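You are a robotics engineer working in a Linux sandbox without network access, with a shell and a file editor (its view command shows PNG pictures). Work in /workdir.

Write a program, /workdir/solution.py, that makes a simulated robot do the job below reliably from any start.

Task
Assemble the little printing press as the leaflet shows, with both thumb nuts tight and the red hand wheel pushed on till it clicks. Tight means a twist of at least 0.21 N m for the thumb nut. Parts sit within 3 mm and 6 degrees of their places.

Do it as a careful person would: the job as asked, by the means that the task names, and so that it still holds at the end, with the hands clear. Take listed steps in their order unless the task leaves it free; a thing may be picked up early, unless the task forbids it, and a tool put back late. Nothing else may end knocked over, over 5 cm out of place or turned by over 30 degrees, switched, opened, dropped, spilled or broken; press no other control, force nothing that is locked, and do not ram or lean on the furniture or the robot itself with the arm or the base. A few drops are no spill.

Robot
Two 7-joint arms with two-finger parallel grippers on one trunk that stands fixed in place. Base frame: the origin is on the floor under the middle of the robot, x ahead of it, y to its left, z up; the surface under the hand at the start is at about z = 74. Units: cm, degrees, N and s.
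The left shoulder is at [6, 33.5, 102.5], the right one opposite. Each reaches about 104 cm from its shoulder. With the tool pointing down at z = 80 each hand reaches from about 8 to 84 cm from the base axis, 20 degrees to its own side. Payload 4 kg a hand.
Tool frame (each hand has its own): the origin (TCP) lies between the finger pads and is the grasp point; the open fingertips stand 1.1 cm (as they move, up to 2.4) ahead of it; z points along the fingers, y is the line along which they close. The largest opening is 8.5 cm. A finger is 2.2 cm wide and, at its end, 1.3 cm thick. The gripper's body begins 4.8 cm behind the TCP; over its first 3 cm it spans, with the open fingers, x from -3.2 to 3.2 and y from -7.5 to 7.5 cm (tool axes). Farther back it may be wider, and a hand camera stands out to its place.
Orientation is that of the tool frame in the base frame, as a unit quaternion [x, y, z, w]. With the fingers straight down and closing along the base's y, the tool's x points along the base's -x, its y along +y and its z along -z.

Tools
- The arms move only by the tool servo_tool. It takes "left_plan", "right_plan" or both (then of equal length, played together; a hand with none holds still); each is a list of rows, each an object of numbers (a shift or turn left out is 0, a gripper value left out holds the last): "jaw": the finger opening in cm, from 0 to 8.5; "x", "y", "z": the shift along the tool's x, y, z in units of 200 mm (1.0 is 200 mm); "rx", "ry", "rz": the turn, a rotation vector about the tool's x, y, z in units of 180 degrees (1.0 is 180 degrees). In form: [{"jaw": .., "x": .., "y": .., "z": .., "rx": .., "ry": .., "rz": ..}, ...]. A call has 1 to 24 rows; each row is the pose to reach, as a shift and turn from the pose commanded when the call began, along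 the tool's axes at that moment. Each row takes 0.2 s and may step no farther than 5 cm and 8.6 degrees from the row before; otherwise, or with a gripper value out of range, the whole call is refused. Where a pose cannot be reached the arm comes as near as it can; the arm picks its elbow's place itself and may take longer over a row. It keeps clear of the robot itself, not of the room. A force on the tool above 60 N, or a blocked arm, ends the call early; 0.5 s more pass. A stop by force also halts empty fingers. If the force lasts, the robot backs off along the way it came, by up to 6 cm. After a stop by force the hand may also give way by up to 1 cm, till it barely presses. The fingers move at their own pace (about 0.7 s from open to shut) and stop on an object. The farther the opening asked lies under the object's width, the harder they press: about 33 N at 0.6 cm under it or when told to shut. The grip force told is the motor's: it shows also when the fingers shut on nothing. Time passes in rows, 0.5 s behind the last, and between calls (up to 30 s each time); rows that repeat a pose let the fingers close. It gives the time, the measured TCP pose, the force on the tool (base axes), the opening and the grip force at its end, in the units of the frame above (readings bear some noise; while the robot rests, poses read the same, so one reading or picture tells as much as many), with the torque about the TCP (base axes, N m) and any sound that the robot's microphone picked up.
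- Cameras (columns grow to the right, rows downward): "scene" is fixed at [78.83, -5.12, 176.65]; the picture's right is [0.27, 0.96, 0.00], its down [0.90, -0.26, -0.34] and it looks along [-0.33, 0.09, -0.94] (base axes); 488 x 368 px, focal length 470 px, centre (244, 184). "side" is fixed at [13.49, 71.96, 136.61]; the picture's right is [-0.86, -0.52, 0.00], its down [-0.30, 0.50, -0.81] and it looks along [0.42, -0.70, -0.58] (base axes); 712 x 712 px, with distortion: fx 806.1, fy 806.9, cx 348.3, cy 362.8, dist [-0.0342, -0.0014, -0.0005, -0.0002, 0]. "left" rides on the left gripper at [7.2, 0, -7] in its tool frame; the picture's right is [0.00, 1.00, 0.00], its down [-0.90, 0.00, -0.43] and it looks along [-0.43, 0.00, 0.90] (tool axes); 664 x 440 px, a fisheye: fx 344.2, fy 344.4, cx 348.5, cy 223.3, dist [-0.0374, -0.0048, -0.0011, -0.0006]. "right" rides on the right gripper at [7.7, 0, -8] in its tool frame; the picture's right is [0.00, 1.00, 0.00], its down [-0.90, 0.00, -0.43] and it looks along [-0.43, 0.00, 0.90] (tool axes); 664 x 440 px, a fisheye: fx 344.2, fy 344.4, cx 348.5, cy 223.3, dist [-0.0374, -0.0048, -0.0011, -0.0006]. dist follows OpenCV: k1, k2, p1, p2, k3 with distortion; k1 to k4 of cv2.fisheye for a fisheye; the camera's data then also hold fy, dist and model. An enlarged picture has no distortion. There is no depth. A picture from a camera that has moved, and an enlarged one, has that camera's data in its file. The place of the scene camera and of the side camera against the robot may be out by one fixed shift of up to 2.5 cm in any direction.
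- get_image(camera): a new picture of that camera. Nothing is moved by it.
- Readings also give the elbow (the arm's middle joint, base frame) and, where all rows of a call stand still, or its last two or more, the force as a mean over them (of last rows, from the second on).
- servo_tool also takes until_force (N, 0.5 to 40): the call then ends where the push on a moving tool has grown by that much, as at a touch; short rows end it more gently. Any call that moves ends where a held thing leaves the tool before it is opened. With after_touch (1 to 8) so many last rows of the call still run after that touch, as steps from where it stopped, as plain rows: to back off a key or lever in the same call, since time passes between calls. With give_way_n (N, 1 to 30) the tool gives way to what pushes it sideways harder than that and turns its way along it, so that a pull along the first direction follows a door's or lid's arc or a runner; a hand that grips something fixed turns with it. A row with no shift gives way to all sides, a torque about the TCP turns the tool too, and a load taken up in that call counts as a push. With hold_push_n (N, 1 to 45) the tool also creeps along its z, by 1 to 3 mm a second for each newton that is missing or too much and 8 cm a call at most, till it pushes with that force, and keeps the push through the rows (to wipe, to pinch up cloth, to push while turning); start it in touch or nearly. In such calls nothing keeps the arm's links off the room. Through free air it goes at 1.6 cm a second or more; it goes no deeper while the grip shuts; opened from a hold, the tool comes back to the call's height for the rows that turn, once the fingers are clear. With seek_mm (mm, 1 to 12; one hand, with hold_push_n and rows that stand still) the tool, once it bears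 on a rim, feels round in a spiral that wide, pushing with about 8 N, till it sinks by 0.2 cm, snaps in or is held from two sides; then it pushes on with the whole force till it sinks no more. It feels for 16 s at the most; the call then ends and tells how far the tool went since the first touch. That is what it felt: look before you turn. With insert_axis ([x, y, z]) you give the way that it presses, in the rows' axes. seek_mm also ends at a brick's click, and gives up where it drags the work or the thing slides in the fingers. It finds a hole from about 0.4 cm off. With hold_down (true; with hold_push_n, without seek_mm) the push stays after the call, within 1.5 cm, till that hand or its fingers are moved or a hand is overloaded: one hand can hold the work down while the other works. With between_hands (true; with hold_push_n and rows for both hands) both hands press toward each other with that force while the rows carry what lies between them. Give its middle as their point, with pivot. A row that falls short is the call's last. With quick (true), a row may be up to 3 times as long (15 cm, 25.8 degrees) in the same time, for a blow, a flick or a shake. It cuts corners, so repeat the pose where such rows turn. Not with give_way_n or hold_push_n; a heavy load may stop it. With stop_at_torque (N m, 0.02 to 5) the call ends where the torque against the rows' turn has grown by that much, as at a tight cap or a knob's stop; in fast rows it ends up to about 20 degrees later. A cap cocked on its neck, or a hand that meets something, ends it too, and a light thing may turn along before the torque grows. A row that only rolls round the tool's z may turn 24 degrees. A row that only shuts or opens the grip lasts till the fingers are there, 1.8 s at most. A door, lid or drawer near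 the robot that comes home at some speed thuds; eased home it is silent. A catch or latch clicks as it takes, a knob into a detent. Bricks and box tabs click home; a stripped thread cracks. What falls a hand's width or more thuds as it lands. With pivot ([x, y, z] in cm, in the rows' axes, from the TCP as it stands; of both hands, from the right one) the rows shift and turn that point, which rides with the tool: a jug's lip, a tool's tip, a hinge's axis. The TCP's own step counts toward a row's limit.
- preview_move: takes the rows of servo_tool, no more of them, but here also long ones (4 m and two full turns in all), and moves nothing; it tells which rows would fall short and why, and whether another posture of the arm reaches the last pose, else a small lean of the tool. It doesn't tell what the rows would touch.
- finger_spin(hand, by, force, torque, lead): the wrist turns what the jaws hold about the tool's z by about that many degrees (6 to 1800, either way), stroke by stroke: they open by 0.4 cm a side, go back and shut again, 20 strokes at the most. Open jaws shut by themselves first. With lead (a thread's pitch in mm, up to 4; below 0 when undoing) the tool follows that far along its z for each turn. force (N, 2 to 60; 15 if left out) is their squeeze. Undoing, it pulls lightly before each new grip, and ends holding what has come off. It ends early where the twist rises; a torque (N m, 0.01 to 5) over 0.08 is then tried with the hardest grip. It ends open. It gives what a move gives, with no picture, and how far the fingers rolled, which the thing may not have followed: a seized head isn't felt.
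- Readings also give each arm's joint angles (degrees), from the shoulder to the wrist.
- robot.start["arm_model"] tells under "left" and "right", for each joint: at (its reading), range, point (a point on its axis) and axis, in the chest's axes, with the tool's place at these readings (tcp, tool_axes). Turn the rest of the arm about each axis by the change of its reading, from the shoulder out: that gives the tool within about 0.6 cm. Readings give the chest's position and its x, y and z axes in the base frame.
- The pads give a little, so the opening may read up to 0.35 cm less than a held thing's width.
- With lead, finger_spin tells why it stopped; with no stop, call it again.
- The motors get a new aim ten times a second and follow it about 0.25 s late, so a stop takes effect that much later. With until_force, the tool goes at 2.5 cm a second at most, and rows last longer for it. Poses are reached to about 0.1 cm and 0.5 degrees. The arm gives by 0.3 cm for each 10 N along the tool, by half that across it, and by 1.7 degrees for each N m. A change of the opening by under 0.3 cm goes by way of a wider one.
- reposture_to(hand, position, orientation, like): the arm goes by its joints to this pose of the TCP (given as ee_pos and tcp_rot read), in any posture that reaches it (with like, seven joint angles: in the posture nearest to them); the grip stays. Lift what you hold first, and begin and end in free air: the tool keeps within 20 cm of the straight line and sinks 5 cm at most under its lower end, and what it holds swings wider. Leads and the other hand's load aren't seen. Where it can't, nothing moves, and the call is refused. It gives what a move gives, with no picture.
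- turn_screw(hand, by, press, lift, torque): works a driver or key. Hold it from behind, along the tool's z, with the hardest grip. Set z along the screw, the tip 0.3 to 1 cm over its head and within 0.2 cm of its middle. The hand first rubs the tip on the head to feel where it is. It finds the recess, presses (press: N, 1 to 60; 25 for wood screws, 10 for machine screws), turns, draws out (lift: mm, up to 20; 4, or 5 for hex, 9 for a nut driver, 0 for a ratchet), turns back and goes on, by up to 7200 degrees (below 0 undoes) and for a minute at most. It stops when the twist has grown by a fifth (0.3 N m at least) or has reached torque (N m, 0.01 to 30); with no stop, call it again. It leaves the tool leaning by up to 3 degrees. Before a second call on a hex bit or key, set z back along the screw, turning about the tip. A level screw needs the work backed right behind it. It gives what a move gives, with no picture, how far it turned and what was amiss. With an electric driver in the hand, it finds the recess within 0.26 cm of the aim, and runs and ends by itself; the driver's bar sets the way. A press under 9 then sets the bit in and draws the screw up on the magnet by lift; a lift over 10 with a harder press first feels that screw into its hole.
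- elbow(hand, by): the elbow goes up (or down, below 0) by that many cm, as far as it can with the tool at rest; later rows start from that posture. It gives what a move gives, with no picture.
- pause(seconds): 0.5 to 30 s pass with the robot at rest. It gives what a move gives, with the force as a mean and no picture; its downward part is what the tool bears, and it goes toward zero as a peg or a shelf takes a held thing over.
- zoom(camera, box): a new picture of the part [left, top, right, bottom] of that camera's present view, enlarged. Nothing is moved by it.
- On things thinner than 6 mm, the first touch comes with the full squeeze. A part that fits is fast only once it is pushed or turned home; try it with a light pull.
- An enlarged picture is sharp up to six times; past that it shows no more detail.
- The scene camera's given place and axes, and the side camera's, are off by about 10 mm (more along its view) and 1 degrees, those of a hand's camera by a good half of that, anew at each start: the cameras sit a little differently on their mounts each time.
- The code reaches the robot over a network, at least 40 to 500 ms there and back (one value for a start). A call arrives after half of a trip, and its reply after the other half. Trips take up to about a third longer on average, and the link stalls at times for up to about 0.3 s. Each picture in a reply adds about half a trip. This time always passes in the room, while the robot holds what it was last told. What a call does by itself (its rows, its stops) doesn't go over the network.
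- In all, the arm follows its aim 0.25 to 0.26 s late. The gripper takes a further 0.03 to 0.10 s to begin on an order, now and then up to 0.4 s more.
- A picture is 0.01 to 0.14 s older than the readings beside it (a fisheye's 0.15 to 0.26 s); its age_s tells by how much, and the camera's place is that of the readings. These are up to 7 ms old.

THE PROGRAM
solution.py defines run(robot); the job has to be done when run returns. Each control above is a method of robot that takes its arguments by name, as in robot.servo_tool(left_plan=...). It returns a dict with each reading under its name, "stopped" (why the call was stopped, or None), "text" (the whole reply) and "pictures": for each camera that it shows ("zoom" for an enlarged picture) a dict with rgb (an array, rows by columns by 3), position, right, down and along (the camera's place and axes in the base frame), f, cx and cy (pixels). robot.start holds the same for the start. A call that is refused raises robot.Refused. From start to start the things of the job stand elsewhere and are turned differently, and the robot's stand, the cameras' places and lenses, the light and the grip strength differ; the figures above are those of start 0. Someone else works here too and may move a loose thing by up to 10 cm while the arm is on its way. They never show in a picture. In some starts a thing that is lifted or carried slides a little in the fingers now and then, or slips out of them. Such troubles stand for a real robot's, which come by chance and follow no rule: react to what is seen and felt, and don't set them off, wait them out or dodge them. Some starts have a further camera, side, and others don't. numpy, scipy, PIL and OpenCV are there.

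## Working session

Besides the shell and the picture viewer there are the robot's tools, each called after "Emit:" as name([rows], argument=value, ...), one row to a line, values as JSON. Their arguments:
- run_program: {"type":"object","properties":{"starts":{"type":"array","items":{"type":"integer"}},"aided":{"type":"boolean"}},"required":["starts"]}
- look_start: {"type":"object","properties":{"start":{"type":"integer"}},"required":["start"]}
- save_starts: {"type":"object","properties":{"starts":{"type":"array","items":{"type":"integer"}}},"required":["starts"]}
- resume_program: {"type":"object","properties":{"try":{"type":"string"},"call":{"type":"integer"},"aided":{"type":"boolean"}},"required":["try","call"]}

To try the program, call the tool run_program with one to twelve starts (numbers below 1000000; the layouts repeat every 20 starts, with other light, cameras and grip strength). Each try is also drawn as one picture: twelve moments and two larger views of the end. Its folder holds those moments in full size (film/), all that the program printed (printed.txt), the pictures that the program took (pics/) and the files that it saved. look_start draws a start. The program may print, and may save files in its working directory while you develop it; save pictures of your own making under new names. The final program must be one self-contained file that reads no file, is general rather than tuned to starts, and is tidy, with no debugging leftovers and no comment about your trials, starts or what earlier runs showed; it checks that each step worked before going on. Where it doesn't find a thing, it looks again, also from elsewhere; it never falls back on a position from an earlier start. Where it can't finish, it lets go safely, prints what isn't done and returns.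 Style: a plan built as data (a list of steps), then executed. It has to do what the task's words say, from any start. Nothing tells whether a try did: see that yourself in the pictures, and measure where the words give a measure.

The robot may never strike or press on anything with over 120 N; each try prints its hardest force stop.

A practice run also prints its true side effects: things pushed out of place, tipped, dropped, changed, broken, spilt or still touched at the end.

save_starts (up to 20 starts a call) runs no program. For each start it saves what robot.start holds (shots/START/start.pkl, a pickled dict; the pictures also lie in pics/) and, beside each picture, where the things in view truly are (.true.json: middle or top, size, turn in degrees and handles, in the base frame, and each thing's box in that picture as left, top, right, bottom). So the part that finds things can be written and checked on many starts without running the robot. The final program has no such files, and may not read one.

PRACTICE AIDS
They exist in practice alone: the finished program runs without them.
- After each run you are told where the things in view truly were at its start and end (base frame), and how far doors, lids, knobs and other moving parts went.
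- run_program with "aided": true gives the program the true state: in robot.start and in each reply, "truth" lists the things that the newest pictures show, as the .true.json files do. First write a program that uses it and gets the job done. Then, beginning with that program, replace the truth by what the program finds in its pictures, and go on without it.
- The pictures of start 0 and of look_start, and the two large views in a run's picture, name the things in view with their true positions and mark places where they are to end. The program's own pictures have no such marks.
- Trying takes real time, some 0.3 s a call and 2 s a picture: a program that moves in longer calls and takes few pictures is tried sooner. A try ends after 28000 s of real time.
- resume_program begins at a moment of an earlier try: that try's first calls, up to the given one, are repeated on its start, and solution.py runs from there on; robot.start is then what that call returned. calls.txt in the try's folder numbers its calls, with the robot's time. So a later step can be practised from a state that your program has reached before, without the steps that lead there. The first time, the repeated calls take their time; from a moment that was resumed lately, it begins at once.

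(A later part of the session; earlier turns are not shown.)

```bash
cd /workdir; sed -n 1,480p solution.py
```

```text
"""Assembles the little printing press as its leaflet shows.

The hand cameras are calibrated on the press frame. Each part is then found by colour, measured by
fitting its edges, picked up, measured again in the fingers, set in under a force guard and checked.
Poses are 4 x 4 matrices; units are cm, degrees, N and N m.
"""
from collections.abc import Callable
from copy import copy
from dataclasses import dataclass, replace
from functools import lru_cache
from itertools import islice, permutations, product

import cv2
import numpy as np
from scipy.spatial import ConvexHull
from scipy.spatial.transform import Rotation

inv, norm = np.linalg.inv, np.linalg.norm
X, Y, UP = np.eye(3)


class Setback(Exception):
    """A step did not work out this time."""


class DeadEnd(Exception):
    """Trying again will not help."""


# ---------------------------------------------------------------------------------------- geometry

def pose(position=(0, 0, 0), axes=np.eye(3)):
    T = np.eye(4)
    T[:3, :3], T[:3, 3] = axes, position
    return T


def shift(x=0.0, y=0.0, z=0.0):
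    return pose((x, y, z))


def spin(vector):
    return cv2.Rodrigues(np.asarray(vector, float))[0]


def turn(axis, degrees):
    return pose(axes=spin(np.eye(3)["xyz".index(axis)] * np.radians(degrees)))


def rotvec(axes):
    return Rotation.from_matrix(axes[:3, :3]).as_rotvec()


def angle(a, b):
    """The angle between the orientations of two poses."""
    return np.degrees(np.arccos(np.clip(((a[:3, :3] * b[:3, :3]).sum() - 1) / 2, -1, 1)))


def heading(T):
    """The turn about the vertical that is contained in a rotation."""
    z, w = Rotation.from_matrix(T[:3, :3]).as_quat()[2:]
    return (np.degrees(2 * np.arctan2(z, w)) + 180) % 360 - 180


def tilt(direction):
    """How far a direction leans from straight up."""
    return np.degrees(np.arccos(np.clip(direction[2], -1, 1)))


def aligning(source, target):
    """The least turn that takes one direction into another."""
    return pose(axes=Rotation.align_vectors([target], [source])[0].as_matrix())


def apart(a, b):
    return norm(a[:3, 3] - b[:3, 3])


def between(a, b, share):
    """The pose at this share of the way from one pose to another."""
    return pose(a[:3, 3] + share * (b - a)[:3, 3], spin(share * rotvec(b @ inv(a))) @ a[:3, :3])


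def apply(T, points):
    return np.asarray(points, float) @ T[:3, :3].T + T[:3, 3]


def unit(vectors):
    return vectors / np.maximum(norm(vectors, axis=-1, keepdims=True), 1e-9)


def box(xs, ys, zs):
    return np.array(list(product(xs, ys, zs)), float)


def prism(xs, outline):
    """The corners of a (y, z) outline that is drawn out along x."""
    return np.array([(x, y, z) for x in xs for y, z in outline], float)


def lathe(profile, axis="z", centre=(0, 0, 0), sides=36):
    """The corners of a body turned from a profile of (height, radius) pairs."""
    a = (np.arange(sides) + 0.5) * 2 * np.pi / sides
    points = np.vstack([np.c_[r * np.cos(a), r * np.sin(a), np.full(sides, h)] for h, r in profile])
    return np.roll(points, "xyz".index(axis) + 1, axis=1) + centre


def oblong(xs, ys, z):
    """The corners of a level rectangle, in their order round it."""
    return box(xs, ys, [z])[[0, 1, 3, 2]]


class Shape:
    """A body of convex pieces, with sample points along its edges and along marks on its faces."""

    def __init__(self, pieces, marks=(), spacing=0.2):
        self.pieces, self.corners, self.planes = pieces, np.vstack(pieces), []
        self.radius = norm(self.corners, axis=1).max()
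        self.spheres = [(piece.mean(0), norm(piece - piece.mean(0), axis=1).max()) for piece in pieces]
        edges = []
        for corners in pieces:
            hull = ConvexHull(corners)
            self.planes.append(np.unique(hull.equations.round(5), axis=0))
            normals = hull.equations[:, :3]
            edges += [(*corners[np.delete(hull.simplices[i], c)], normals[i], normals[j])
                      for (i, c), j in np.ndenumerate(hull.neighbors)
                      if j > i and normals[i] @ normals[j] < 0.9999]
        samples = self._sampled(edges, spacing)
        points, _, first, second = samples
        buried = self.holds(points + 0.02 * first - 0.004 * second)
        buried |= self.holds(points + 0.02 * second - 0.004 * first)
        samples = samples[:, ~buried]
        for loop, normal in marks:
            lines = [(a, b, normal, normal) for a, b in zip(loop, np.roll(loop, -1, 0))]
            samples = np.concatenate([samples, self._sampled(lines, spacing)], axis=1)
        self.points, self.tangents, self.first, self.second = samples
        bend = (self.first * self.second).sum(1)
        self.sharp = (bend < 0.6) | (bend > 0.9999)

    @staticmethod
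    def _sampled(edges, spacing):
        """Points along the edges, each with its edge's direction and the normals of the two faces."""
        rows = []
        for a, b, first, second in edges:
            count = max(1, round(norm(b - a) / spacing))
            along = unit(b - a)
            rows += [(a + (b - a) * (i + 0.5) / count, along, first, second) for i in range(count)]
        return np.array(rows, float).transpose(1, 0, 2)

    def holds(self, points, depth=0.0):
        """Which points lie at least this deep inside the body."""
        return np.any([(points @ p[:, :3].T + p[:, 3]).max(1) < -depth for p in self.planes], axis=0)

    def entries(self, origins, directions, margin=0.0):
        """How many of its lengths each ray runs until it enters the body; infinite for a miss."""
        nearest, directions = np.full(len(origins), np.inf), np.broadcast_to(directions, origins.shape)
        rays = unit(directions)
        for planes, (centre, radius) in zip(self.planes, self.spheres):
            offsets = centre - origins
            near = np.flatnonzero((offsets ** 2).sum(1) - (offsets * rays).sum(1) ** 2 < (radius + 0.3) ** 2)
            if len(near):
                outside = origins[near] @ planes[:, :3].T + planes[:, 3] - margin
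                rate = directions[near] @ planes[:, :3].T
                crossing = -outside / np.where(rate == 0, 1e-12, rate)
                enter = np.where(rate < 0, crossing, 0).max(1).clip(0)
                leave = np.where(rate >= 0, crossing, np.inf).min(1)
                nearest[near] = np.minimum(nearest[near], np.where(enter < leave, enter, np.inf))
        return nearest

    def hides(self, eye, points, margin=-0.012):
        """Which points the body hides from an eye."""
        return self.entries(points, eye - points, margin) < 1

    def visible(self, eye):
        """Which edge samples an eye sees as outline or as a sharp edge."""
        sight = eye - self.points
        a, b = (sight * self.first).sum(1), (sight * self.second).sum(1)
        index = np.flatnonzero((a * b < 0) | (self.sharp & (a > 0) & (b > 0)))
        return index[~self.hides(eye, self.points[index])]


# ------------------------------------------------------------------------------------------ vision

NO_TILTING = (0, 0, 0, 1e7, 1e7, 0)
COLOURS = {
    "ground": lambda light, greener, bluer:
        (abs(light + 0.15) < 0.6) & (abs(bluer + 0.03) < 0.13) & (abs(greener + 0.13) < 0.2),
    "green": lambda light, greener, bluer: greener - 0.4 * abs(bluer) > 0.08,
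    "yellow": lambda light, greener, bluer: (bluer < -0.24) & (greener > -0.55),
    "red": lambda light, greener, bluer: (greener < -0.4) & (bluer > -0.15),
    "black": lambda light, greener, bluer: (light < -0.5) & (bluer > 0.06) & (abs(greener - 0.05) < 0.12),
    "white": lambda light, greener, bluer: (light > -0.05) & (bluer > 0.085),
    "grey": lambda light, greener, bluer: (light > -0.9) & (bluer > 0.085) & (abs(greener - 0.07) < 0.1),
}


def to_pixels(lens, points):
    """Projects points given in the camera's own axes."""
    x, y, z = np.moveaxis(points, -1, 0)
    if lens.get("model") == "fisheye":
        r = np.maximum(np.hypot(x, y), 1e-9)
        theta = np.minimum(np.arctan2(r, z), 1.4)
        gain = theta * np.polyval([*lens["dist"][::-1], 1], theta ** 2) / r
    else:
        gain = 1 / np.maximum(z, 1e-3)
    return np.stack([lens["cx"] - 0.5 + lens["f"] * x * gain,
                     lens["cy"] - 0.5 + lens.get("fy", lens["f"]) * y * gain], axis=-1)


def camera_pose(picture):
    axes = np.c_[picture["right"], picture["down"], picture["along"]]
    return pose(picture["position"], Rotation.from_matrix(axes).as_matrix())


def sample(image, pixels):
    pixels = pixels.astype(np.float32)
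    return cv2.remap(image, pixels[..., 0], pixels[..., 1], cv2.INTER_LINEAR,
                     borderMode=cv2.BORDER_REPLICATE)


class View:
    """A picture, the pose of the arm's tool (or of the fixed camera) and the bodies that may hide things."""

    def __init__(self, picture, arm, tool, hand=(), bodies=()):
        self.picture, self.arm, self.tool = picture, arm, tool
        self.hand, self.blockers = hand, [*hand, *bodies]
        self.rgb = cv2.GaussianBlur(picture["rgb"].astype(np.float32), (0, 0), 0.9)
        self.tone = np.sqrt(self.rgb / 255 + 0.02)
        self.size = np.array(self.rgb.shape[1::-1])

    @property
    def camera(self):
        return self.tool @ self.arm.mount if self.arm else self.tool

    @property
    def eye(self):
        return self.camera[:3, 3]

    def among(self, bodies):
        """The same view, with only the hand and these bodies in the way."""
        view = copy(self)
        view.blockers = [*self.hand, *bodies]
        return view

    def project(self, points):
        return to_pixels(self.picture, apply(inv(self.camera), points))

    def scale(self, point):
        """Pixels per cm at a point."""
        return self.picture["f"] / norm(point - self.eye)

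    def shades(self, points):
        """How bright the picture is at rows of points, in its red channel."""
        return sample(self.rgb, self.project(points))[..., 0]

    def frames(self, points):
        """Which points lie within the picture."""
        pixels = self.project(points)
        return ((pixels > 5) & (pixels < self.size - 6)).all(-1)

    def sees(self, points):
        """Which points lie within the picture and are not hidden."""
        free = self.frames(points)
        for shape, T in self.blockers:
            free &= ~shape.hides(apply(inv(T), self.eye), apply(inv(T), points), 0.0)
        return free

    def edges(self, shape, T, reach):
        """For the shape's visible edge samples: where they are, the way across each edge, how far
        that way the picture's own edge lies, and how clear it is."""
        index = shape.visible(apply(inv(T), self.eye))
        index = index[self.sees(apply(T, shape.points[index]))]
        if not len(index):
            return np.zeros((0, 3)), np.zeros((0, 3)), np.zeros(0), np.zeros(0)
        points, tangents = apply(T, shape.points[index]), shape.tangents[index] @ T[:3, :3].T
        across = unit(np.cross(points - self.eye, tangents))
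        pixels = self.project(points)
        along = unit(self.project(points + 0.01 * tangents) - pixels)
        normal = along[:, ::-1] * [1, -1]
        scale = ((self.project(points + 0.01 * across) - pixels) * normal).sum(1) / 0.01
        span = max(1.5, reach * np.abs(scale).mean())
        steps = np.arange(-np.ceil(span) - 2, np.ceil(span) + 2.1, 0.5)
        lines = pixels[:, None] + steps[:, None] * normal[:, None]
        profile = sum(sample(self.tone, lines + side * along[:, None]) for side in (-1.5, 0, 1.5)) / 3
        slope = norm(profile[:, 2:] - profile[:, :-2], axis=2)
        before, here, after, steps = slope[:, :-2], slope[:, 1:-1], slope[:, 2:], steps[2:-2]
        merit = np.minimum(here, 0.1 + 0.2 * here) * np.exp(-0.7 * (steps / span) ** 2)
        merit *= (here >= after) & (here > before)
        best = np.arange(len(index)), merit.argmax(1)
        curve = np.minimum(before[best] - 2 * here[best] + after[best], -1e-6)
        offset = steps[best[1]] + 0.25 * (before[best] - after[best]) / curve
        return points, across, offset / scale, np.clip(here[best] / 0.04, 0, 1) * (merit[best] > 0)


def fit(shape, T, views, reaches, stiffness=0.0, axes=np.eye(3), calibrate=False):
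    """Moves a shape until its edges lie on those in the views. The stiffness holds its shifts and
    turns along the given axes back; with calibrate, the camera's mount is fitted along with it."""
    count = 12 if calibrate else 6
    hold = np.r_[np.broadcast_to(stiffness, 6), np.zeros(count - 6)]
    moved = np.zeros(count)
    for reach in reaches:
        rows, offsets, weights = [], [], []
        for view in views:
            points, across, offset, clarity = view.edges(shape, T, reach)
            row = [across @ axes, np.cross(points - T[:3, 3], across) @ axes]
            if calibrate:
                own = view.camera[:3, :3]
                row += [-across @ own, -np.cross(points - view.eye, across) @ own]
            rows.append(np.hstack(row))
            offsets.append(offset)
            weights.append(clarity)
        J, offset, clarity = np.vstack(rows), np.hstack(offsets), np.hstack(weights)
        step = np.zeros(count)
        for power in (1, 1, 2, 2, 2):
            weight = clarity / (1 + ((offset - J @ step) / (0.3 * reach)) ** 2) ** power
            step = np.linalg.solve(J.T @ (J * weight[:, None]) + np.diag(hold + 0.05),
                                   J.T @ (weight * offset) - hold * moved)
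        moved += step
        T = pose(T[:3, 3] + axes @ step[:3], spin(axes @ step[3:6]) @ T[:3, :3])
        if calibrate:
            views[0].arm.mount = views[0].arm.mount @ pose(step[6:9], spin(step[9:]))
    return T


def agreement(shape, T, views, tolerance=0.05):
    """For each visible edge sample of a shape, how well the pictures bear it out, from 0 to 1."""
    offset, clarity = np.hstack([view.edges(shape, T, 2 * tolerance)[2:] for view in views])
    return np.minimum(2 * clarity, 1) * np.exp(-(offset / tolerance) ** 2)


def support(shape, T, views, tolerance=0.05):
    """The share of a shape's visible edges that the pictures bear out."""
    agreed = agreement(shape, T, views, tolerance)
    return agreed.sum() / max(len(agreed), 25)


def best_fit(shape, guesses, views, stiffness, reluctance, axes=np.eye(3)):
    """Fits a shape from one guess after another until the pictures bear it out well; gives the best
    pose and its support. Leaving the first guess costs up to the reluctance, least along the z axis."""
    fits = []
    for guess in guesses:
        T = fit(shape, guess, views, (0.3, 0.2, 0.12, 0.08, 0.05, 0.05), stiffness, axes)
        change = abs((T - guesses[0])[:3, 3] @ axes) @ (3.2, 3.2, 0.8) + 0.07 * angle(T, guesses[0])
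        score = support(shape, T, views, 0.04)
        fits.append((score - reluctance * min(1.0, change), T, score))
        if fits[-1][0] > 0.8 - 0.25 * reluctance:
            break
    return max(fits, key=lambda entry: entry[0])[1:]


def is_deep_green(rgb):
    return (rgb[..., 1] + 8 > 1.13 * (rgb[..., 0] + 8)) & (rgb[..., 1] > 25)


def board_colour(view, frame):
    """The colour that the beige board under the press frame has in this picture."""
    around = box(np.arange(-11, 19.1), np.arange(-38, 38.1), [0])
    around = apply(frame, around[(np.abs(around[:, 0]) > 7) | (np.abs(around[:, 1]) > 10.5)])
    colours = sample(view.rgb, view.project(around)[None])[0]
    colours = colours[view.sees(around) & ~is_deep_green(colours)]
    return np.median(colours if len(colours) > 30 else view.rgb.reshape(-1, 3), axis=0)


def coloured(rgb, board, name):
    """Which pixels have the named colour, judged against the board's to allow for the light."""
    red, green, blue = np.moveaxis(np.log((rgb + 8) / (board + 8)), -1, 0)
    return COLOURS[name](green, green - red, blue - green)


def hull_measures(pixels):
    """The middle and the area of the convex hull of some pixels."""
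    moments = cv2.moments(cv2.convexHull(pixels.astype(np.float32)))
    return np.array([moments["m10"], moments["m01"]]) / moments["m00"], moments["m00"]


def frame_in(view, T):
    """The press frame's pose from one enlarged picture, beginning with its green silhouette."""
    green = coloured(view.rgb, board_colour(view, T), "green").astype(np.uint8)
    green = cv2.morphologyEx(green, cv2.MORPH_OPEN, np.ones((7, 7)))
    outlines = cv2.findContours(green, cv2.RETR_EXTERNAL, cv2.CHAIN_APPROX_NONE)[0]
    if not outlines:
        return T, 0.0
    middle, area = hull_measures(max(outlines, key=cv2.contourArea)[:, 0])
    casting = FRAME.corners[FRAME.corners[:, 2] < 9.9]
    best = T, 0.0
    for yaw in (0, 8, -8, 18, -18, 30, -30, 45, -45):
        guess = T @ turn("z", yaw)
        for _ in range(6):
            drawn, drawn_area = hull_measures(view.project(apply(guess, casting)))
            centre = apply(inv(view.camera), apply(guess, (0, 0, 3)))
            slide = np.r_[(middle - drawn) * centre[2] / view.picture["f"], 0]
            step = (centre + slide) * np.clip(np.sqrt(drawn_area / area), 0.9, 1.1) - centre
            guess = pose(view.camera[:3, :3] @ step) @ guess
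        guess = fit(FRAME, guess, [view], (0.6, 0.5, 0.4), (0, 0, 0, 3e4, 3e4, 0))
        guess = fit(FRAME, guess, [view], (0.3, 0.2, 0.12, 0.08))
        best = max(best, (guess, support(FRAME, guess, [view], 0.07)), key=lambda pair: pair[1])
        if best[1] > 0.6:
            break
    return best


class Grid:
    """A level grid over part of the table, onto which pictures are laid."""

    def __init__(self, centre, half_sizes, cell):
        self.cell = cell
        offsets = [cell * np.arange(-round(half / cell), round(half / cell) + 1) for half in half_sizes]
        self.points = np.dstack(np.meshgrid(*offsets, [0.0], indexing="ij")) + centre
        self.shape = self.points.shape[:2]

    def laid(self, view, image):
        return sample(image.astype(np.float32), view.project(self.points))

    def seen(self, view, bodies=()):
        """Which cells a picture shows, leaving out the silhouettes of its blockers and of the bodies."""
        hidden, origin = np.zeros(self.shape, np.uint8), self.points[0, 0]
        for shape, T in view.blockers + list(bodies):
            for corners in shape.pieces:
                rays = apply(T, corners) - view.eye
                spots = view.eye + rays * (origin[2] - view.eye[2]) / np.minimum(rays[:, 2:], -0.5)
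                cells = np.rint((spots - origin)[:, 1::-1] / self.cell).astype(np.int32)
                cv2.fillConvexPoly(hidden, cv2.convexHull(cells), 1)
        return view.frames(self.points) & (cv2.dilate(hidden, np.ones((3, 3))) == 0)

    def share(self, image, yaw, outer, inner=(0, 0), ahead=0.0):
        """The mean of a map over a turned rectangle, less an inner one, round every cell."""
        count = int(np.ceil((norm(outer) / 2 + abs(ahead)) / self.cell))
        x, y = np.mgrid[-count:count + 1, -count:count + 1] * self.cell
        c, s = np.cos(np.radians(yaw)), np.sin(np.radians(yaw))
        along, across = 2 * np.abs(c * x + s * y - ahead), 2 * np.abs(c * y - s * x)
        kernel = (along <= outer[0]) & (across <= outer[1]) & ~((along < inner[0]) & (across < inner[1]))
        return cv2.filter2D(image, -1, kernel / kernel.sum(), borderType=cv2.BORDER_CONSTANT)

    def peaks(self, scores, least, spacing):
        """The best places of a map, best first."""
        scores, found = scores.copy(), []
        while scores.max() > least and len(found) < 6:
            found.append((scores.max(), self.points[np.unravel_index(scores.argmax(), self.shape)]))
            scores[norm(self.points - found[-1][1], axis=2) < spacing] = 0
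        return found


def sightings(part, views, grid, frame, bodies):
    """Where patches of the part's colour and size show in whole pictures, the likeliest first."""
    best = np.zeros(grid.shape)
    patch = np.array(part.patch)
    for view in views:
        usable, board = grid.seen(view, bodies), board_colour(view, frame)
        own, ground = (grid.laid(view, coloured(view.rgb, board, name)) * usable
                       for name in (part.colour, "ground"))
        ground = np.maximum(ground, 0.6 * ~usable).astype(np.float32)
        steepness = unit(view.eye - grid.points)[..., 2]
        for yaw in range(0, 180, 15) if patch[0] != patch[1] else (0,):
            inside = grid.share(own, yaw, patch)
            alike, bare = (grid.share(image, yaw, patch + 5, patch + 2.4) for image in (own, ground))
            best = np.maximum(best, (inside - 2 * alike) * (0.3 + 0.7 * bare) * (0.4 + 0.6 * steepness))
    return [place for _, place in grid.peaks(best, 0.2, 0.5 * patch[0] + 1.2)]


def changes(before, after, spots, near):
    """Of the spots, those at which two pictures of the fixed camera differ, the large and near ones first."""
    changed = norm(after.tone - before.tone, axis=2) > 0.045
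    changed = cv2.morphologyEx(changed.astype(np.uint8), cv2.MORPH_CLOSE, np.ones((5, 5)))
    _, _, sizes, middles = cv2.connectedComponentsWithStats(changed)
    pixels, found = after.project(spots), []
    for size, middle in zip(sizes[1:, cv2.CC_STAT_AREA], middles[1:]):
        misses = norm(pixels - middle, axis=1)
        if size >= 8 and misses.min() < 4:
            place = spots[np.argmin(misses - 0.3 * spots[:, 2])]
            found.append((norm((place - near)[:2]) - 0.3 * min(size, 50), place))
    return [place for _, place in sorted(found, key=lambda pair: pair[0])]


def frame_among(views, grid):
    """The press frame's rough pose: the patch of deep green that is as large as its base."""
    seen = [grid.seen(view) for view in views]
    green = sum(grid.laid(view, is_deep_green(view.rgb)) * mask for view, mask in zip(views, seen))
    green = (green / np.maximum(sum(seen), 1)).astype(np.float32)
    found = []
    for yaw in range(-90, 90, 3):
```

```bash
cd /workdir; sed -n 481,960p solution.py
```

```text
        scores = grid.share(green, yaw, (12, 19)) - grid.share(green, yaw, (16, 23), (12, 19))
        found += [(score, shift(*place[:2], BOARD_LEVEL) @ turn("z", yaw))
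                  for score, place in grid.peaks(scores, 0.35, 200)]
    return max(found, key=lambda pair: pair[0], default=(0, None))[1]


def leaflet_in(views, grid, frame):
    """The pose of the leaflet's foot: a long white strip with bare ground before it and beside it."""
    white = np.max([grid.laid(view, coloured(view.rgb, board_colour(view, frame), "white")) * grid.seen(view)
                    for view in views], axis=0)
    found = []
    for yaw in heading(frame) + np.arange(-12, 13, 2):
        scores = grid.share(white, yaw, (1.5, 42), ahead=0.75) - grid.share(white, yaw, (1.5, 42), ahead=-1.0)
        scores -= 0.3 * grid.share(white, yaw, (1.5, 48), (2, 43), ahead=0.75)
        found += [(score, pose(place) @ turn("z", yaw)) for score, place in grid.peaks(scores, 0.55, 100)]
    return max(found, key=lambda pair: pair[0], default=(0, None))[1]


def edge_responses(image):
    """For eight directions, how near each cell lies to an edge across that direction."""
    dx, dy = np.gradient(image, axis=(0, 1))
    slopes = [norm(np.cos(a) * dx + np.sin(a) * dy, axis=2) for a in np.arange(8) * np.pi / 8]
    maps = []
    for k, slope in enumerate(slopes):
        edge = np.clip((slope - 1.5 * slopes[k - 4]) / 0.035, 0, 1).astype(np.float32)
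        maps.append(np.maximum.reduce([weight * cv2.dilate(edge, np.ones((size, size)))
                                       for size, weight in ((1, 1.0), (3, 0.85), (5, 0.45))]))
    return np.array(maps) - 0.5 * np.mean(maps, axis=0)


def search(shape, views, centre, guesses, scope):
    """Slides each guess (axes, and heights to try) over a level plane round the centre; gives the
    poses that match the pictures' edges best."""
    cell = max(0.08, shape.radius / 45)
    grid = Grid(centre, [1.3 * shape.radius + scope + 1.5] * 2, cell)
    maps = [edge_responses(grid.laid(view, cv2.GaussianBlur(view.tone, (0, 0), 0.4 * cell * view.scale(centre))))
            for view in views]
    slides = np.array(list(product(range(-int(scope / cell), int(scope / cell) + 1, 2), repeat=2)))
    flat_slides = slides[:, 0] * grid.shape[1] + slides[:, 1]
    ranked = []
    for axes, heights in guesses:
        outlines = []
        for view in views:
            index = shape.visible(axes.T @ (view.eye - centre))
            index = index[np.linspace(0, len(index) - 1, 70).astype(int)]
            outlines.append((shape.points[index] @ axes.T, shape.tangents[index] @ axes.T))
        for height in heights:
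            place, scores = np.r_[centre[:2], height], 0.0
            for view, responses, (points, tangents) in zip(views, maps, outlines):
                rays = points + place - view.eye
                spots = view.eye + rays * (centre[2] - view.eye[2]) / rays[:, 2:]
                cells = np.rint((spots - grid.points[0, 0])[:, :2] / cell).astype(int)
                across = np.cross(rays, tangents)
                bins = np.rint(np.arctan2(across[:, 1], across[:, 0]) * 8 / np.pi).astype(int) % 8
                flat = (bins * grid.shape[0] + cells[:, 0]) * grid.shape[1] + cells[:, 1]
                scores = scores + responses.take(flat[:, None] + flat_slides, mode="clip").mean(0)
            ranked.append((scores.max(), pose(place + np.r_[slides[scores.argmax()] * cell, 0], axes)))
    return [T for _, T in sorted(ranked, key=lambda pair: -pair[0])]


def likeness(part, T, views):
    """How much speaks for a part at a pose in all, with the benefit of the doubt for standing upright,
    and the share of its edges and colour that does."""
    body = part.shape.pieces[0]
    inner = apply(T, 0.4 * body.mean(0) + 0.6 * body)
    shares = []
    for view in views:
        board = view.arm.board * np.median(view.rgb[::8, ::8, 1]) / view.arm.board[1]
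        colours = sample(view.rgb, view.project(np.r_[inner, (inner + T[:3, 3]) / 2])[None])
        shares.append(np.any([coloured(colours, board, name) for name in part.hues], axis=0).mean())
    agreed = agreement(part.shape, T, views) * min(1.0, 0.4 + 1.5 * np.mean(shares))
    share = agreed.sum() / max(len(agreed), 0.3 * part.shape.sharp.sum())
    return (agreed - 0.3).sum() * share * (1.1 if tilt(part.top(T)) < 10 else 1.0), share


def levelled(part, T, views):
    """The pose with the part lying quite flat, if it nearly does and the pictures allow that."""
    ups = [T[:3, :3] @ apply(twin, side) for twin in part.twins for side in (UP, *part.sides)]
    up = min(ups, key=tilt)
    flat = fit(part.shape, pose(T[:3, 3], (aligning(up, UP) @ T)[:3, :3]), views, (0.12, 0.08, 0.06), NO_TILTING)
    return flat if tilt(up) < 8 and support(part.shape, flat, views) > support(part.shape, T, views) - 0.15 else T


def identify(part, views, centre, levels, scope, possible):
    """Finds a part near the centre, resting on one of the levels: upright, on another side, or aslant.
    Gives its pose and how well that is borne out."""
    def weigh(poses):
        return [(*likeness(part, T, views), T) for T in poses if possible(part, T, 0.25)]

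    ranked = [(-np.inf, 0.0, pose(centre))]
    for ups in part.attitudes():
        guesses = []
        for up in ups:
            heights = np.array(levels) - (part.shape.corners @ up).min()
            guesses += [((turn("z", yaw) @ aligning(up, UP))[:3, :3], heights) for yaw in part.yaws(up)]
        hits = islice((T for T in search(part.shape, views, centre, guesses, scope) if possible(part, T, 0.45)), 8)
        hits = [fit(part.shape, T, views, (0.35, 0.25), (0, 0, 0, 20, 20, 0)) for T in hits]
        ranked += weigh(fit(part.shape, T, views, (0.2, 0.12, 0.08, 0.06)) for T in hits)
        ranked += weigh(fit(part.shape, T, views, (0.3, 0.3, 0.2, 0.2, 0.12, 0.08, 0.06))
                        for T in max(ranked, key=lambda hit: hit[0])[2] @ np.array(HALF_TURNS))
        _, score, T = max(ranked, key=lambda hit: hit[0])
        if score > part.sure:
            break
    return levelled(part, part.righted(T, views), views), score


class Clutter:
    """Where whole pictures show bare ground, and so where loose things may be."""

    def __init__(self, views, board):
        self.grid = Grid(apply(board, (4, 0, 0)), (34, 62), 0.2)
        self.maps = []
        for view in views:
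            bare = self.grid.laid(view, coloured(view.rgb, board_colour(view, board), "ground")) > 0.5
            self.maps.append((view.eye, np.pad(self.grid.seen(view) * np.where(bare, 2, 1).astype(np.uint8), 1)))

    def at(self, points):
        """Which points may lie inside something: pictures show them, but none shows bare ground behind."""
        origin, shown = self.grid.points[0, 0], np.zeros(len(points), np.uint8)
        for eye, kinds in self.maps:
            rays = points - eye
            spots = eye + rays * (origin[2] - eye[2]) / np.minimum(rays[:, 2:], -0.5)
            cells = np.rint((spots - origin)[:, :2] / self.grid.cell).astype(int) + 1
            shown = np.maximum(shown, kinds[tuple(cells.clip(0, np.array(kinds.shape) - 1).T)])
        return shown == 1

    def cost(self, points):
        """A cost for how many of a hand's points may strike loose things."""
        count = self.at(points[points[:, 2] < self.grid.points[0, 0, 2] + 6.5]).sum()
        return 0.5 * count + 3 * max(count - 5, 0)

# --------------------------------------------------------------------------------------- the press

def press_frame():
    """The green casting: base, slotted cheeks, bed rests, studs and pins. Its x runs along the rollers,
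    away from the robot, and its y along the bed."""
    pieces = [box((-6, 6), (-9.5, 9.5), (0, 0.7))]
    for i, j in product((-1, 1), repeat=2):
        cheek = (3.62 * i, 4.8 * i)
        pin = [(9.83, 0.39), (12.26, 0.39), (12.36, 0.31)] if i == j else \
              [(9.83, 0.38), (10.52, 0.38), (10.67, 0.23)]
        pieces += [
            prism(cheek, [(0.666 * j, 0.7), (4.2 * j, 0.7), (2.89 * j, 9.83), (0.9 * j, 9.83), (0.666 * j, 9.61)]),
            box(cheek, (0.45 * j, 0.666 * j), (0.7, 7.18)),
            box((2.93 * i, 3.38 * i), (6.13 * j, 7.06 * j), (4.12, 4.52)),
            lathe(pin, centre=(4.2 * i, 2 * j, 0), sides=16)]
    for i in (-1, 1):
        pieces += [box((3.62 * i, 4.8 * i), (-0.45, 0.45), (0.7, 2.33)),
                   box((-3.38, 3.38), (6.13 * i, 7.06 * i), (0.7, 4.12))]
    return Shape(pieces, [(oblong((-5.88, -5.06), (-2.2, 2.2), 0.7), UP)], 0.3)


def roller(body, shoulder, near_end, journal):
    """A roller, from the half lengths of its body and shoulders, its near end and its journals' radius."""
    def rod(start, end, radius, bevel):
        return lathe([(start, radius - bevel), (start + bevel, radius),
                      (end - bevel, radius), (end, radius - bevel)], "x")
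    return Shape([rod(-body, body, 1.4, 0.08), rod(-shoulder, shoulder, 0.8, 0.1),
                  rod(near_end, 5.0, journal, 0.16)])


def flange(side):
    """One of the two flanges between which a bearing straddles its cheek."""
    outline = [(1.03, 0.79), (0.66, 0.79), (0.66, -0.33), (0.89, -0.49), (1.03, -0.49)]
    return np.array([(side * x, y, z) for y in (-0.98, 0.98) for x, z in outline])


def long_leaves(view, T):
    """How much of the spot where the fern's longest leaves belong is darker than the spot opposite."""
    leaves = box(np.arange(-0.8, 0.3, 0.1), np.arange(1.0, 1.45, 0.1), [0.7])[None]
    spots, mirrored = (view.shades(apply(at, leaves)) for at in (T, T @ turn("z", 180)))
    return np.mean(spots < 0.8 * np.median(mirrored))


def pocket_rim(view, T):
    """How much of the rim of the bed's pocket shows as a dark line; glare may wash out part of it."""
    circle = lathe([(0, 1)], sides=40)
    rim = circle / abs(circle).max(1, keepdims=True) * (1.88, 2.07, 0)
    crossings = apply(T, rim[:, None] * np.linspace(0.65, 1.2, 12)[:, None] + (0, POCKET_Y, 0.55))
    shades = view.shades(crossings)
    dark = shades.min(1) < 0.94 * shades[:, [0, -1]].min(1)
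    return np.where(view.sees(crossings[:, 0]) & view.sees(crossings[:, -1]), dark, UNSEEN).mean()


BOARD_LEVEL, BOARD_THICKNESS, POCKET_Y = 74.6, 0.6, -5.61
UNSEEN = 0.15                   # the share of an emblem that is taken to show where it cannot be seen
FRAME = press_frame()
BOARD = Shape([box((-12, 20), (-39, 39), (-BOARD_THICKNESS, 0))], spacing=0.8)
CRADLES = Shape([box((x - 0.5, x + 0.5), (y - 1.6, y + 1.6), (0, 2.1)) for x in (-6.2, 2.2) for y in (-17, 17)]
                + [box((-7.9, -4.0), (-26.5, -23.5), (0, 1.9)), box((-7.3, -5.7), (-28, -22), (0, 1.5))], spacing=2.0)
CRADLED = Shape([box((-10, 4), (y - 2, y + 2), (0, 3.7)) for y in (-17, 17)]
                + [box((-7.5, -3.7), (-28.2, -21.8), (0, 6.3))], spacing=5.0)
LEAFLET = Shape([apply(turn("z", 90), prism((-22, 22), [(0.3, 0), (-19.5, 0), (-11, 27), (-8.2, 27)]))], spacing=5.0)
STEEL = roller(2.82, 3.4, -5.0, 0.4)
RUBBER = roller(2.9, 3.47, -7.4, 0.6)
BED = Shape([box((-2.8, 2.8), (-8.8, 8.8), (-0.55, 0.55))],
            [(oblong((-1.88, 1.88), (POCKET_Y - 2.07, POCKET_Y + 2.07), 0.55), UP)])
FERN = Shape([box((-1.8, 1.8), (-2, 2), (-0.7, 0.7))], spacing=0.12)
BEARING = Shape([flange(-1), flange(1), box((-0.72, 0.72), (-0.55, 0.55), (-0.79, 0.79))], spacing=0.1)
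PLATE = Shape([box((-5.2, 5.2), (-2.9, 2.9), (-0.5, 0.5))],
              [(lathe([(0.5 * k, 0.466)], centre=(4.2 * i, 2 * j, 0), sides=16), k * UP)
               for i, j, k in product((-1, 1), repeat=3)])
NUT = Shape([lathe([(-0.36, 1.5), (0.85, 1.5)], sides=12), lathe([(-0.85, 0.8), (-0.36, 0.8)], sides=24)],
            [(lathe([(0.85 * k, 0.44)], sides=20), k * UP) for k in (-1, 1)], 0.12)
WHEEL = Shape([lathe([(-1.6, 2.7), (-1.4, 2.9), (-0.4, 2.9), (-0.2, 2.7)], "x", sides=48),
               lathe([(-0.2, 1.1), (1.6, 1.1)], "x")],
              [(lathe([(1.6, 0.64)], "x", sides=20), X)])

STILL, DOWN = np.eye(4), turn("y", 180)
HALF_TURNS = [STILL] + [turn(axis, 180) for axis in "xyz"]
LEAST_PURCHASE, MOST_LEAN = 0.4, 62


@dataclass(eq=False)
class Grip:
    """A way of holding a part."""
    across: np.ndarray          # the direction in which the fingers close
    width: float
    depths: tuple               # how far the fingertips may go past the centre, the best first
    centre: tuple = (0, 0, 0)
    cost: float = 0.0
    up: tuple = (0, 0, 1)       # the side from which the hand comes, unless it leans
    narrowest: float = np.inf   # the least opening that counts as a hold, if well under the width

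    def hands(self, corners, asides):
        """The tool's poses in the axes of a part with these corners, each with its cost."""
        square = pose(self.centre, np.c_[np.cross(self.up, self.across), self.across, np.negative(self.up)])
        for lean, side, (rank, depth), aside in product(range(0, 360, 15), (0, 180), enumerate(self.depths), asides):
            hand = square @ turn("y", lean) @ turn("z", side)
            if depth - ((corners - self.centre) @ hand[:3, 2]).min() > LEAST_PURCHASE:
                yield (hand @ shift(aside, 0, depth - fingertip(self.width)),
                       self.cost + rank + 12 * max(0, -0.2 - depth) + 10 * abs(aside))

    def holds_at(self, opening):
        """Whether fingers that stopped at this opening have the part between them."""
        return min(self.narrowest, self.width - 0.4) < opening < self.width + 0.4


@dataclass(eq=False)
class Part:
    """A kind of loose part: how it looks, how it may lie and how it can be held."""
    name: str
    shape: Shape
    colour: str                 # the colour by which it is spotted from afar ...
    patch: tuple                # ... and the size of that patch
    hues: tuple                 # the colours that its body may show from near by
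    grips: list
    twins: tuple = (STILL,)     # the turns that leave its shape the same
    sides: tuple = ()           # its directions, other than z, that may point up as it lies
    axle: str = ""              # the axis about which it is round
    emblem: Callable = None     # measures, for a view and a pose, a mark on top that tells its twins apart
    sure: float = 0.6           # the score at which it counts as recognised
    sinks: float = 0.0          # the depth of the pocket that it may sit in

    @property
    def equals(self):
        """The turns of the part that make no difference to the press."""
        return self.twins if self.emblem is None else self.twins[:1]

    def attitudes(self):
        """Which of its directions may point up, in groups from the usual to the rare."""
        yield [UP]
        if self.sides:
            yield self.sides
        z = np.linspace(-0.995, 0.995, 200)
        around = np.arange(200) * np.pi * (3 - np.sqrt(5))
        ups = np.c_[np.sqrt(1 - z ** 2) * np.cos(around), np.sqrt(1 - z ** 2) * np.sin(around), z]
        if self.axle:
            lean = np.radians(np.arange(10, 180, 10))
            ups = np.roll(np.c_[np.sin(lean), 0 * lean, np.cos(lean)], "xyz".index(self.axle) + 1, axis=1)
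        yield [up for up in ups if np.ptp(self.shape.corners @ up) < 8.5
               and all(tuple(up.round(3)) >= tuple(apply(T, up).round(3)) for T in self.twins)]

    def yaws(self, up):
        """The headings worth trying when this direction of the part points up."""
        if self.axle and abs(up["xyz".index(self.axle)]) > 0.999:
            return np.arange(0, 30, 7.5)
        half = any(apply(T, up) @ up > 0.999 for T in self.twins[1:])
        return np.arange(0, 180 if half else 360, min(12.0, 40 / self.shape.radius))

    def righted(self, T, views):
        """Of the poses that look the same, the one that stands most nearly upright or shows the emblem."""
        def shown(twin):
            view = max(views, key=lambda view: unit(view.eye - twin[:3, 3]) @ twin[:3, 2])
            return self.emblem(view, twin) if unit(view.eye - twin[:3, 3]) @ twin[:3, 2] > 0.2 else UNSEEN

        if self.axle == "x":
            return T @ turn("x", np.degrees(np.arctan2(-T[2, 1], T[2, 2])))
        return max((T @ twin for twin in self.twins), key=(lambda twin: twin[2, 2]) if self.emblem is None else shown)

    def unrolled(self, T, reference):
        """The same pose, but turned about a level axle just as the reference is."""
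        if self.axle == "x":
            return pose(T[:3, 3], (aligning(reference[:3, 0], T[:3, 0]) @ reference)[:3, :3])
        return T

    def nearest(self, seat, T):
        """Of the ways in which it can sit at a place, the one nearest to a pose."""
        return min((seat @ twin for twin in self.equals), key=lambda twin: angle(twin, T))

    def skew(self, a, b):
        """The angle by which two of its poses differ, as far as that matters to the press."""
        if self.axle:
            return min(tilt(np.roll((inv(a) @ b @ twin)[:3, k], 2 - k))
                       for k in ["xyz".index(self.axle)] for twin in self.equals)
        return min(angle(a, b @ twin) for twin in self.equals)

    def rough_grips(self, T):
        """Level grips across the part as it lies, good only for moving it to a better spot. Narrow
        and deep ones cost least, as the others may tip it over."""
        directions = np.array([apply(turn("z", yaw), X) for yaw in range(180)]) @ T[:3, :3]
        widths, up = np.ptp(self.shape.corners @ directions.T, axis=0), T[2, :3]
        centres = sorted({(0, 0, 0), *(grip.centre for grip in self.grips if norm(grip.centre) > 2)})
        for k, centre in product(range(widths.argmin() % 15, 180, 15), centres):
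            deepest = np.clip(((centre - self.shape.corners) @ up).max() - 0.3, 0.4, 2.0)
            cost = 8 + 15 * (widths[k] - widths.min()) + norm(centre) / 2
            if widths[k] < min(7.0, widths.min() + 2.0):
                yield from (Grip(directions[k], widths[k], (depth,), centre, cost + 4 * (deepest - depth), up, 0.8)
                            for depth in sorted({deepest, 0.4, 0.0, -0.3}))

    def top(self, T):
        """The direction of the part that ought to point up, as near to doing so as its symmetry allows."""
        return max(((T @ twin)[:3, 2] for twin in self.equals), key=lambda top: top[2])

    def rests(self, T, hand, width):
        """The directions of the part that a hand which took it from this pose can have up when laying it
        down, each with a cost, the best first: flat, tipped so that it falls upright, or just as it was."""
        def height(ups):
            return -(self.shape.corners @ ups.T).min(0)

        top, back = self.top(T) @ T[:3, :3], -hand[:3, 2]
        flats = np.unique([apply(twin, up).round(6) for twin in self.twins for up in (UP, *self.sides)], axis=0)
        arc = np.radians(np.arange(0, 71, 5))[:, None]
        arc = unit(np.cos(arc) * top + np.sin(arc) * unit(back - back @ top * top))
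        tipped = [arc[k] for k in (6, 9, 12) if (np.diff(height(arc[:k + 2])) > 0).all()]
        fingers, tops = apply(hand, hand_points(width)), np.array(self.equals)[:, :3, 2]
        options = [(tilt(self.top(T)) + 10, T[2, :3])]
        for up, cost in [*((up, 0) for up in flats), *((up, 40) for up in tipped)]:
            lean, wrong = np.degrees(np.arccos(np.clip([back @ up, (tops @ up).max()], -1, 1)))
            if lean < MOST_LEAN and (fingers @ up).min() + height(up) > 0.03:
                options.append((wrong + cost + lean / 20, up))
        return sorted(options, key=lambda option: option[0])


STEEL_ROLLER = Part("steel roller", STEEL, "grey", (5.4, 2.2), ("grey", "white"),
                    [Grip(Y, 2.8, (0.8, 0.55), (x, 0, 0), abs(x)) for x in (0, -1, 1)],
                    (STILL, turn("z", 180)), axle="x")
PRESS_BED = Part("press bed", BED, "white", (17, 5), ("white", "grey"),
                 [Grip(X, 5.6, (0.3, 0.05), (0, y, 0), cost)
                  for y, cost in ((5.8, 0), (-5.8, 1), (7.4, 4), (-7.4, 6), (0, 0))]
                 + [Grip(UP, 1.1, (-0.2, -1.2), (0, y, 0), 8 + abs(y), X) for y in (0, -7.4, 7.4)],
                 HALF_TURNS, (X,), emblem=pocket_rim, sure=0.66)
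FERN_BLOCK = Part("fern block", FERN, "green", (1.6, 1.6), ("green", "grey", "ground"),
                  [Grip(X, 3.6, (-0.05, 0.4, -0.27, -0.5, -0.8)), Grip(Y, 4.0, (-0.05, 0.4, -0.27, -0.5, -0.8), cost=1),
                   Grip(UP, 1.4, (0.0, -0.8), up=X)],
                  HALF_TURNS, (X, Y), emblem=long_leaves, sure=0.68, sinks=0.45)
RUBBER_ROLLER = Part("rubber roller", RUBBER, "black", (5.4, 2.4), ("black",),
                     [Grip(Y, 2.8, (0.8, 0.55), (x, 0, 0), abs(x)) for x in (0, -1, 1)], axle="x")
BRASS_BEARING = Part("bearing", BEARING, "yellow", (1.5, 1.5), ("yellow",),
                     [Grip(X, 2.1, (0.4, -0.17, -0.35)), Grip(Y, 2.0, (0.4, 0.1, -0.17, -0.35)),
                      Grip(UP, 1.6, (0.4, -0.17, -0.35), up=X)],
                     (STILL, turn("z", 180)), (-UP, X, Y), sure=0.72)
TOP_PLATE = Part("top plate", PLATE, "yellow", (10, 5.4), ("yellow",),
                 [Grip(Y, 5.8, (0.25, 0.05), (x, 0, 0), abs(x)) for x in (0, -1.5, 1.5, -3, 3)]
                 + [Grip(UP, 1.0, (-0.2, -1.2), (x, 0, 0), 8 + abs(x), Y) for x in (0, -4.3, 4.3)], HALF_TURNS, (Y,))
THUMB_NUT = Part("thumb nut", NUT, "black", (2.1, 2.1), ("black",),
                 [Grip(apply(turn("z", yaw), Y), 2.9, (0.5, 0.25, -0.1, -0.45), (0, 0, 0.25))
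                  for yaw in range(0, 180, 30)],
                 [turn("z", yaw) for yaw in range(0, 360, 30)], (-UP, X), "z", sure=0.7)
HAND_WHEEL = Part("hand wheel", WHEEL, "red", (4.6, 2.0), ("red",),
                  [Grip(apply(T, Y), 5.8, (0.75, 0.45, 0.15, -0.2, -0.5), (-0.9, 0, 0), up=apply(T, UP))
                   for T in (turn("x", roll) for roll in range(0, 180, 30))],
                  [turn("x", roll) for roll in range(0, 360, 30)], (X, -X), "x")

# ---------------------------------------------------------------------------------------- the arms

FINGER = Shape([prism((-1.15, 1.15), [(0, 0), (1.35, 0), (1.6, -3.3), (0, -3.3)]),
                prism((-1.5, 1.5), [(0, -3.3), (1.6, -3.3), (3.3, -4.5), (3.3, -6.5), (0, -6.5)])], spacing=0.4)
PALM = Shape([box((-3.2, 3.2), (-3.8, 3.8), (-6.4, -5.0))], spacing=2.0)
HAND = Shape([PALM.corners, box((-2, 2), (-7.2, 7.2), (-10, -5.0)),
              lathe([(-6.4, 3.8), (-12, 3.8), (-13, 4.7), (-24, 4.7)], sides=16),
              box((5.7, 9.7), (-2, 2), (-10.5, -5.8)), box((-6.5, 6), (-2.5, 2.5), (-13, -9))], spacing=0.7)
ALL_OPENINGS = (0.0, 3.0, 6.0, 8.5)
JOINT_ROOM = 8


def fingertip(opening):
    """How far the fingertips stand ahead of the TCP; they swing on an arc as they close."""
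    return 2.4 - 5.72 * (0.9947 - np.sqrt(1 - (opening / 11.44 - 0.1028) ** 2))


def finger_poses(opening):
    return [turn("z", side) @ shift(0, opening / 2, fingertip(opening)) for side in (0, 180)]


@lru_cache(maxsize=None)
def hand_points(*openings):
    """Points of the hand, with the fingers at each of the openings."""
    fingers = [apply(T, np.r_[FINGER.points, FINGER.corners]) for opening in openings for T in finger_poses(opening)]
    return np.vstack([HAND.points, *fingers])


@lru_cache(maxsize=None)
def sparse_hand_points(opening):
    """Fewer points of the hand, with the fingers open and a little less so."""
    fingers = [apply(T, FINGER.points[::3]) for gap in (opening - 0.6, opening) for T in finger_poses(gap)]
    return np.vstack([HAND.points[::10], *fingers])


def polyline(stations, shares):
    """The points at these shares of the way along a line through the stations."""
    along = np.r_[0, np.cumsum(norm(np.diff(stations, axis=0), axis=1))]
    return np.transpose([np.interp(shares * along[-1], along, values) for values in np.transpose(stations)])


def length(stations):
    return norm(np.diff(stations, axis=0), axis=1).sum()


def route(start, goal, step=4.0, swing=7.5, long_way=False, via=()):
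    """Poses from start to goal, straight or by way of some places, turning the short or the long way round."""
    change = goal @ inv(start)
    yaw = heading(change)
    lean = rotvec(turn("z", -yaw) @ change)
    if long_way:
        yaw -= np.copysign(360, yaw)
    stations = [start[:3, 3], *[(x, y, goal[2, 3]) for x, y in via], goal[:3, 3]]
    count = int(np.ceil(max(length(stations) / step, np.hypot(yaw, np.degrees(norm(lean))) / swing, 1)))
    shares = np.arange(1, count + 1) / count
    return [pose(position, spin(UP * np.radians(share * yaw)) @ spin(share * lean) @ start[:3, :3])
            for share, position in zip(shares, polyline(stations, shares))]


@dataclass
class Way:
    """A planned move of an arm: up, across and down."""
    arm: "Arm"
    legs: list
    joints: np.ndarray          # the joint angles at its end
    parks_first: bool = False


class Terrain:
    """The height of whatever stands on the table, on a fine grid."""
    CELL, CORNER, SIZE = 0.1, np.array([0.0, -85.0]), (1200, 1700)

    def __init__(self, level, bodies=()):
        self.height = np.full(self.SIZE, level, np.float32)
        for shape, T in bodies:
            corners = self.cells(apply(T, shape.corners))
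            cells = np.mgrid[corners[0].min():corners[0].max() + 1, corners[1].min():corners[1].max() + 1]
            xy = (cells.reshape(2, -1).T + 0.5) * self.CELL + self.CORNER
            above = np.c_[xy, np.full(len(xy), 200.0)]
            tops = 200 - shape.entries(apply(inv(T), above), -T[2:3, :3])
            np.maximum.at(self.height, self.cells(xy), tops.astype(np.float32))

    def cells(self, points):
        return tuple(((points[:, :2] - self.CORNER) / self.CELL).astype(int).clip(0, np.array(self.SIZE) - 1).T)

    def under(self, points):
        return self.height[self.cells(points)]

    def clearance(self, points, beside=0.0):
        """How far the points stay above everything, even when nudged aside."""
        nudges = [(0, 0, 0)] + [(x, y, 0) for x, y in product((-beside, beside), repeat=2) if beside]
        return min((points[:, 2] - self.under(points + nudge)).min() for nudge in nudges)

    def clears(self, points, above=0.0, beside=0.0):
        return self.clearance(points, beside) >= above

    def flight(self, poses, body, floor, low):
        """The poses, raised on gentle slopes till the body's points are above the floor and clear of
        everything. A low flight also comes down wherever it can."""
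        heights = np.array(poses)[:, 2, 3]
        needed = heights + [max(floor - points[:, 2].min(), 1.0 - self.clearance(points, 1.0))
                            for points in (apply(T, body) for T in poses)]
        rows = np.arange(len(poses))
        lowest = (needed - 2.4 * (abs(rows - rows[:, None]) - 1).clip(0)).max(1)
        if low:
            heights = np.maximum(heights[0] - 2.4 * rows, heights[-1] - 2.4 * rows[::-1])
```

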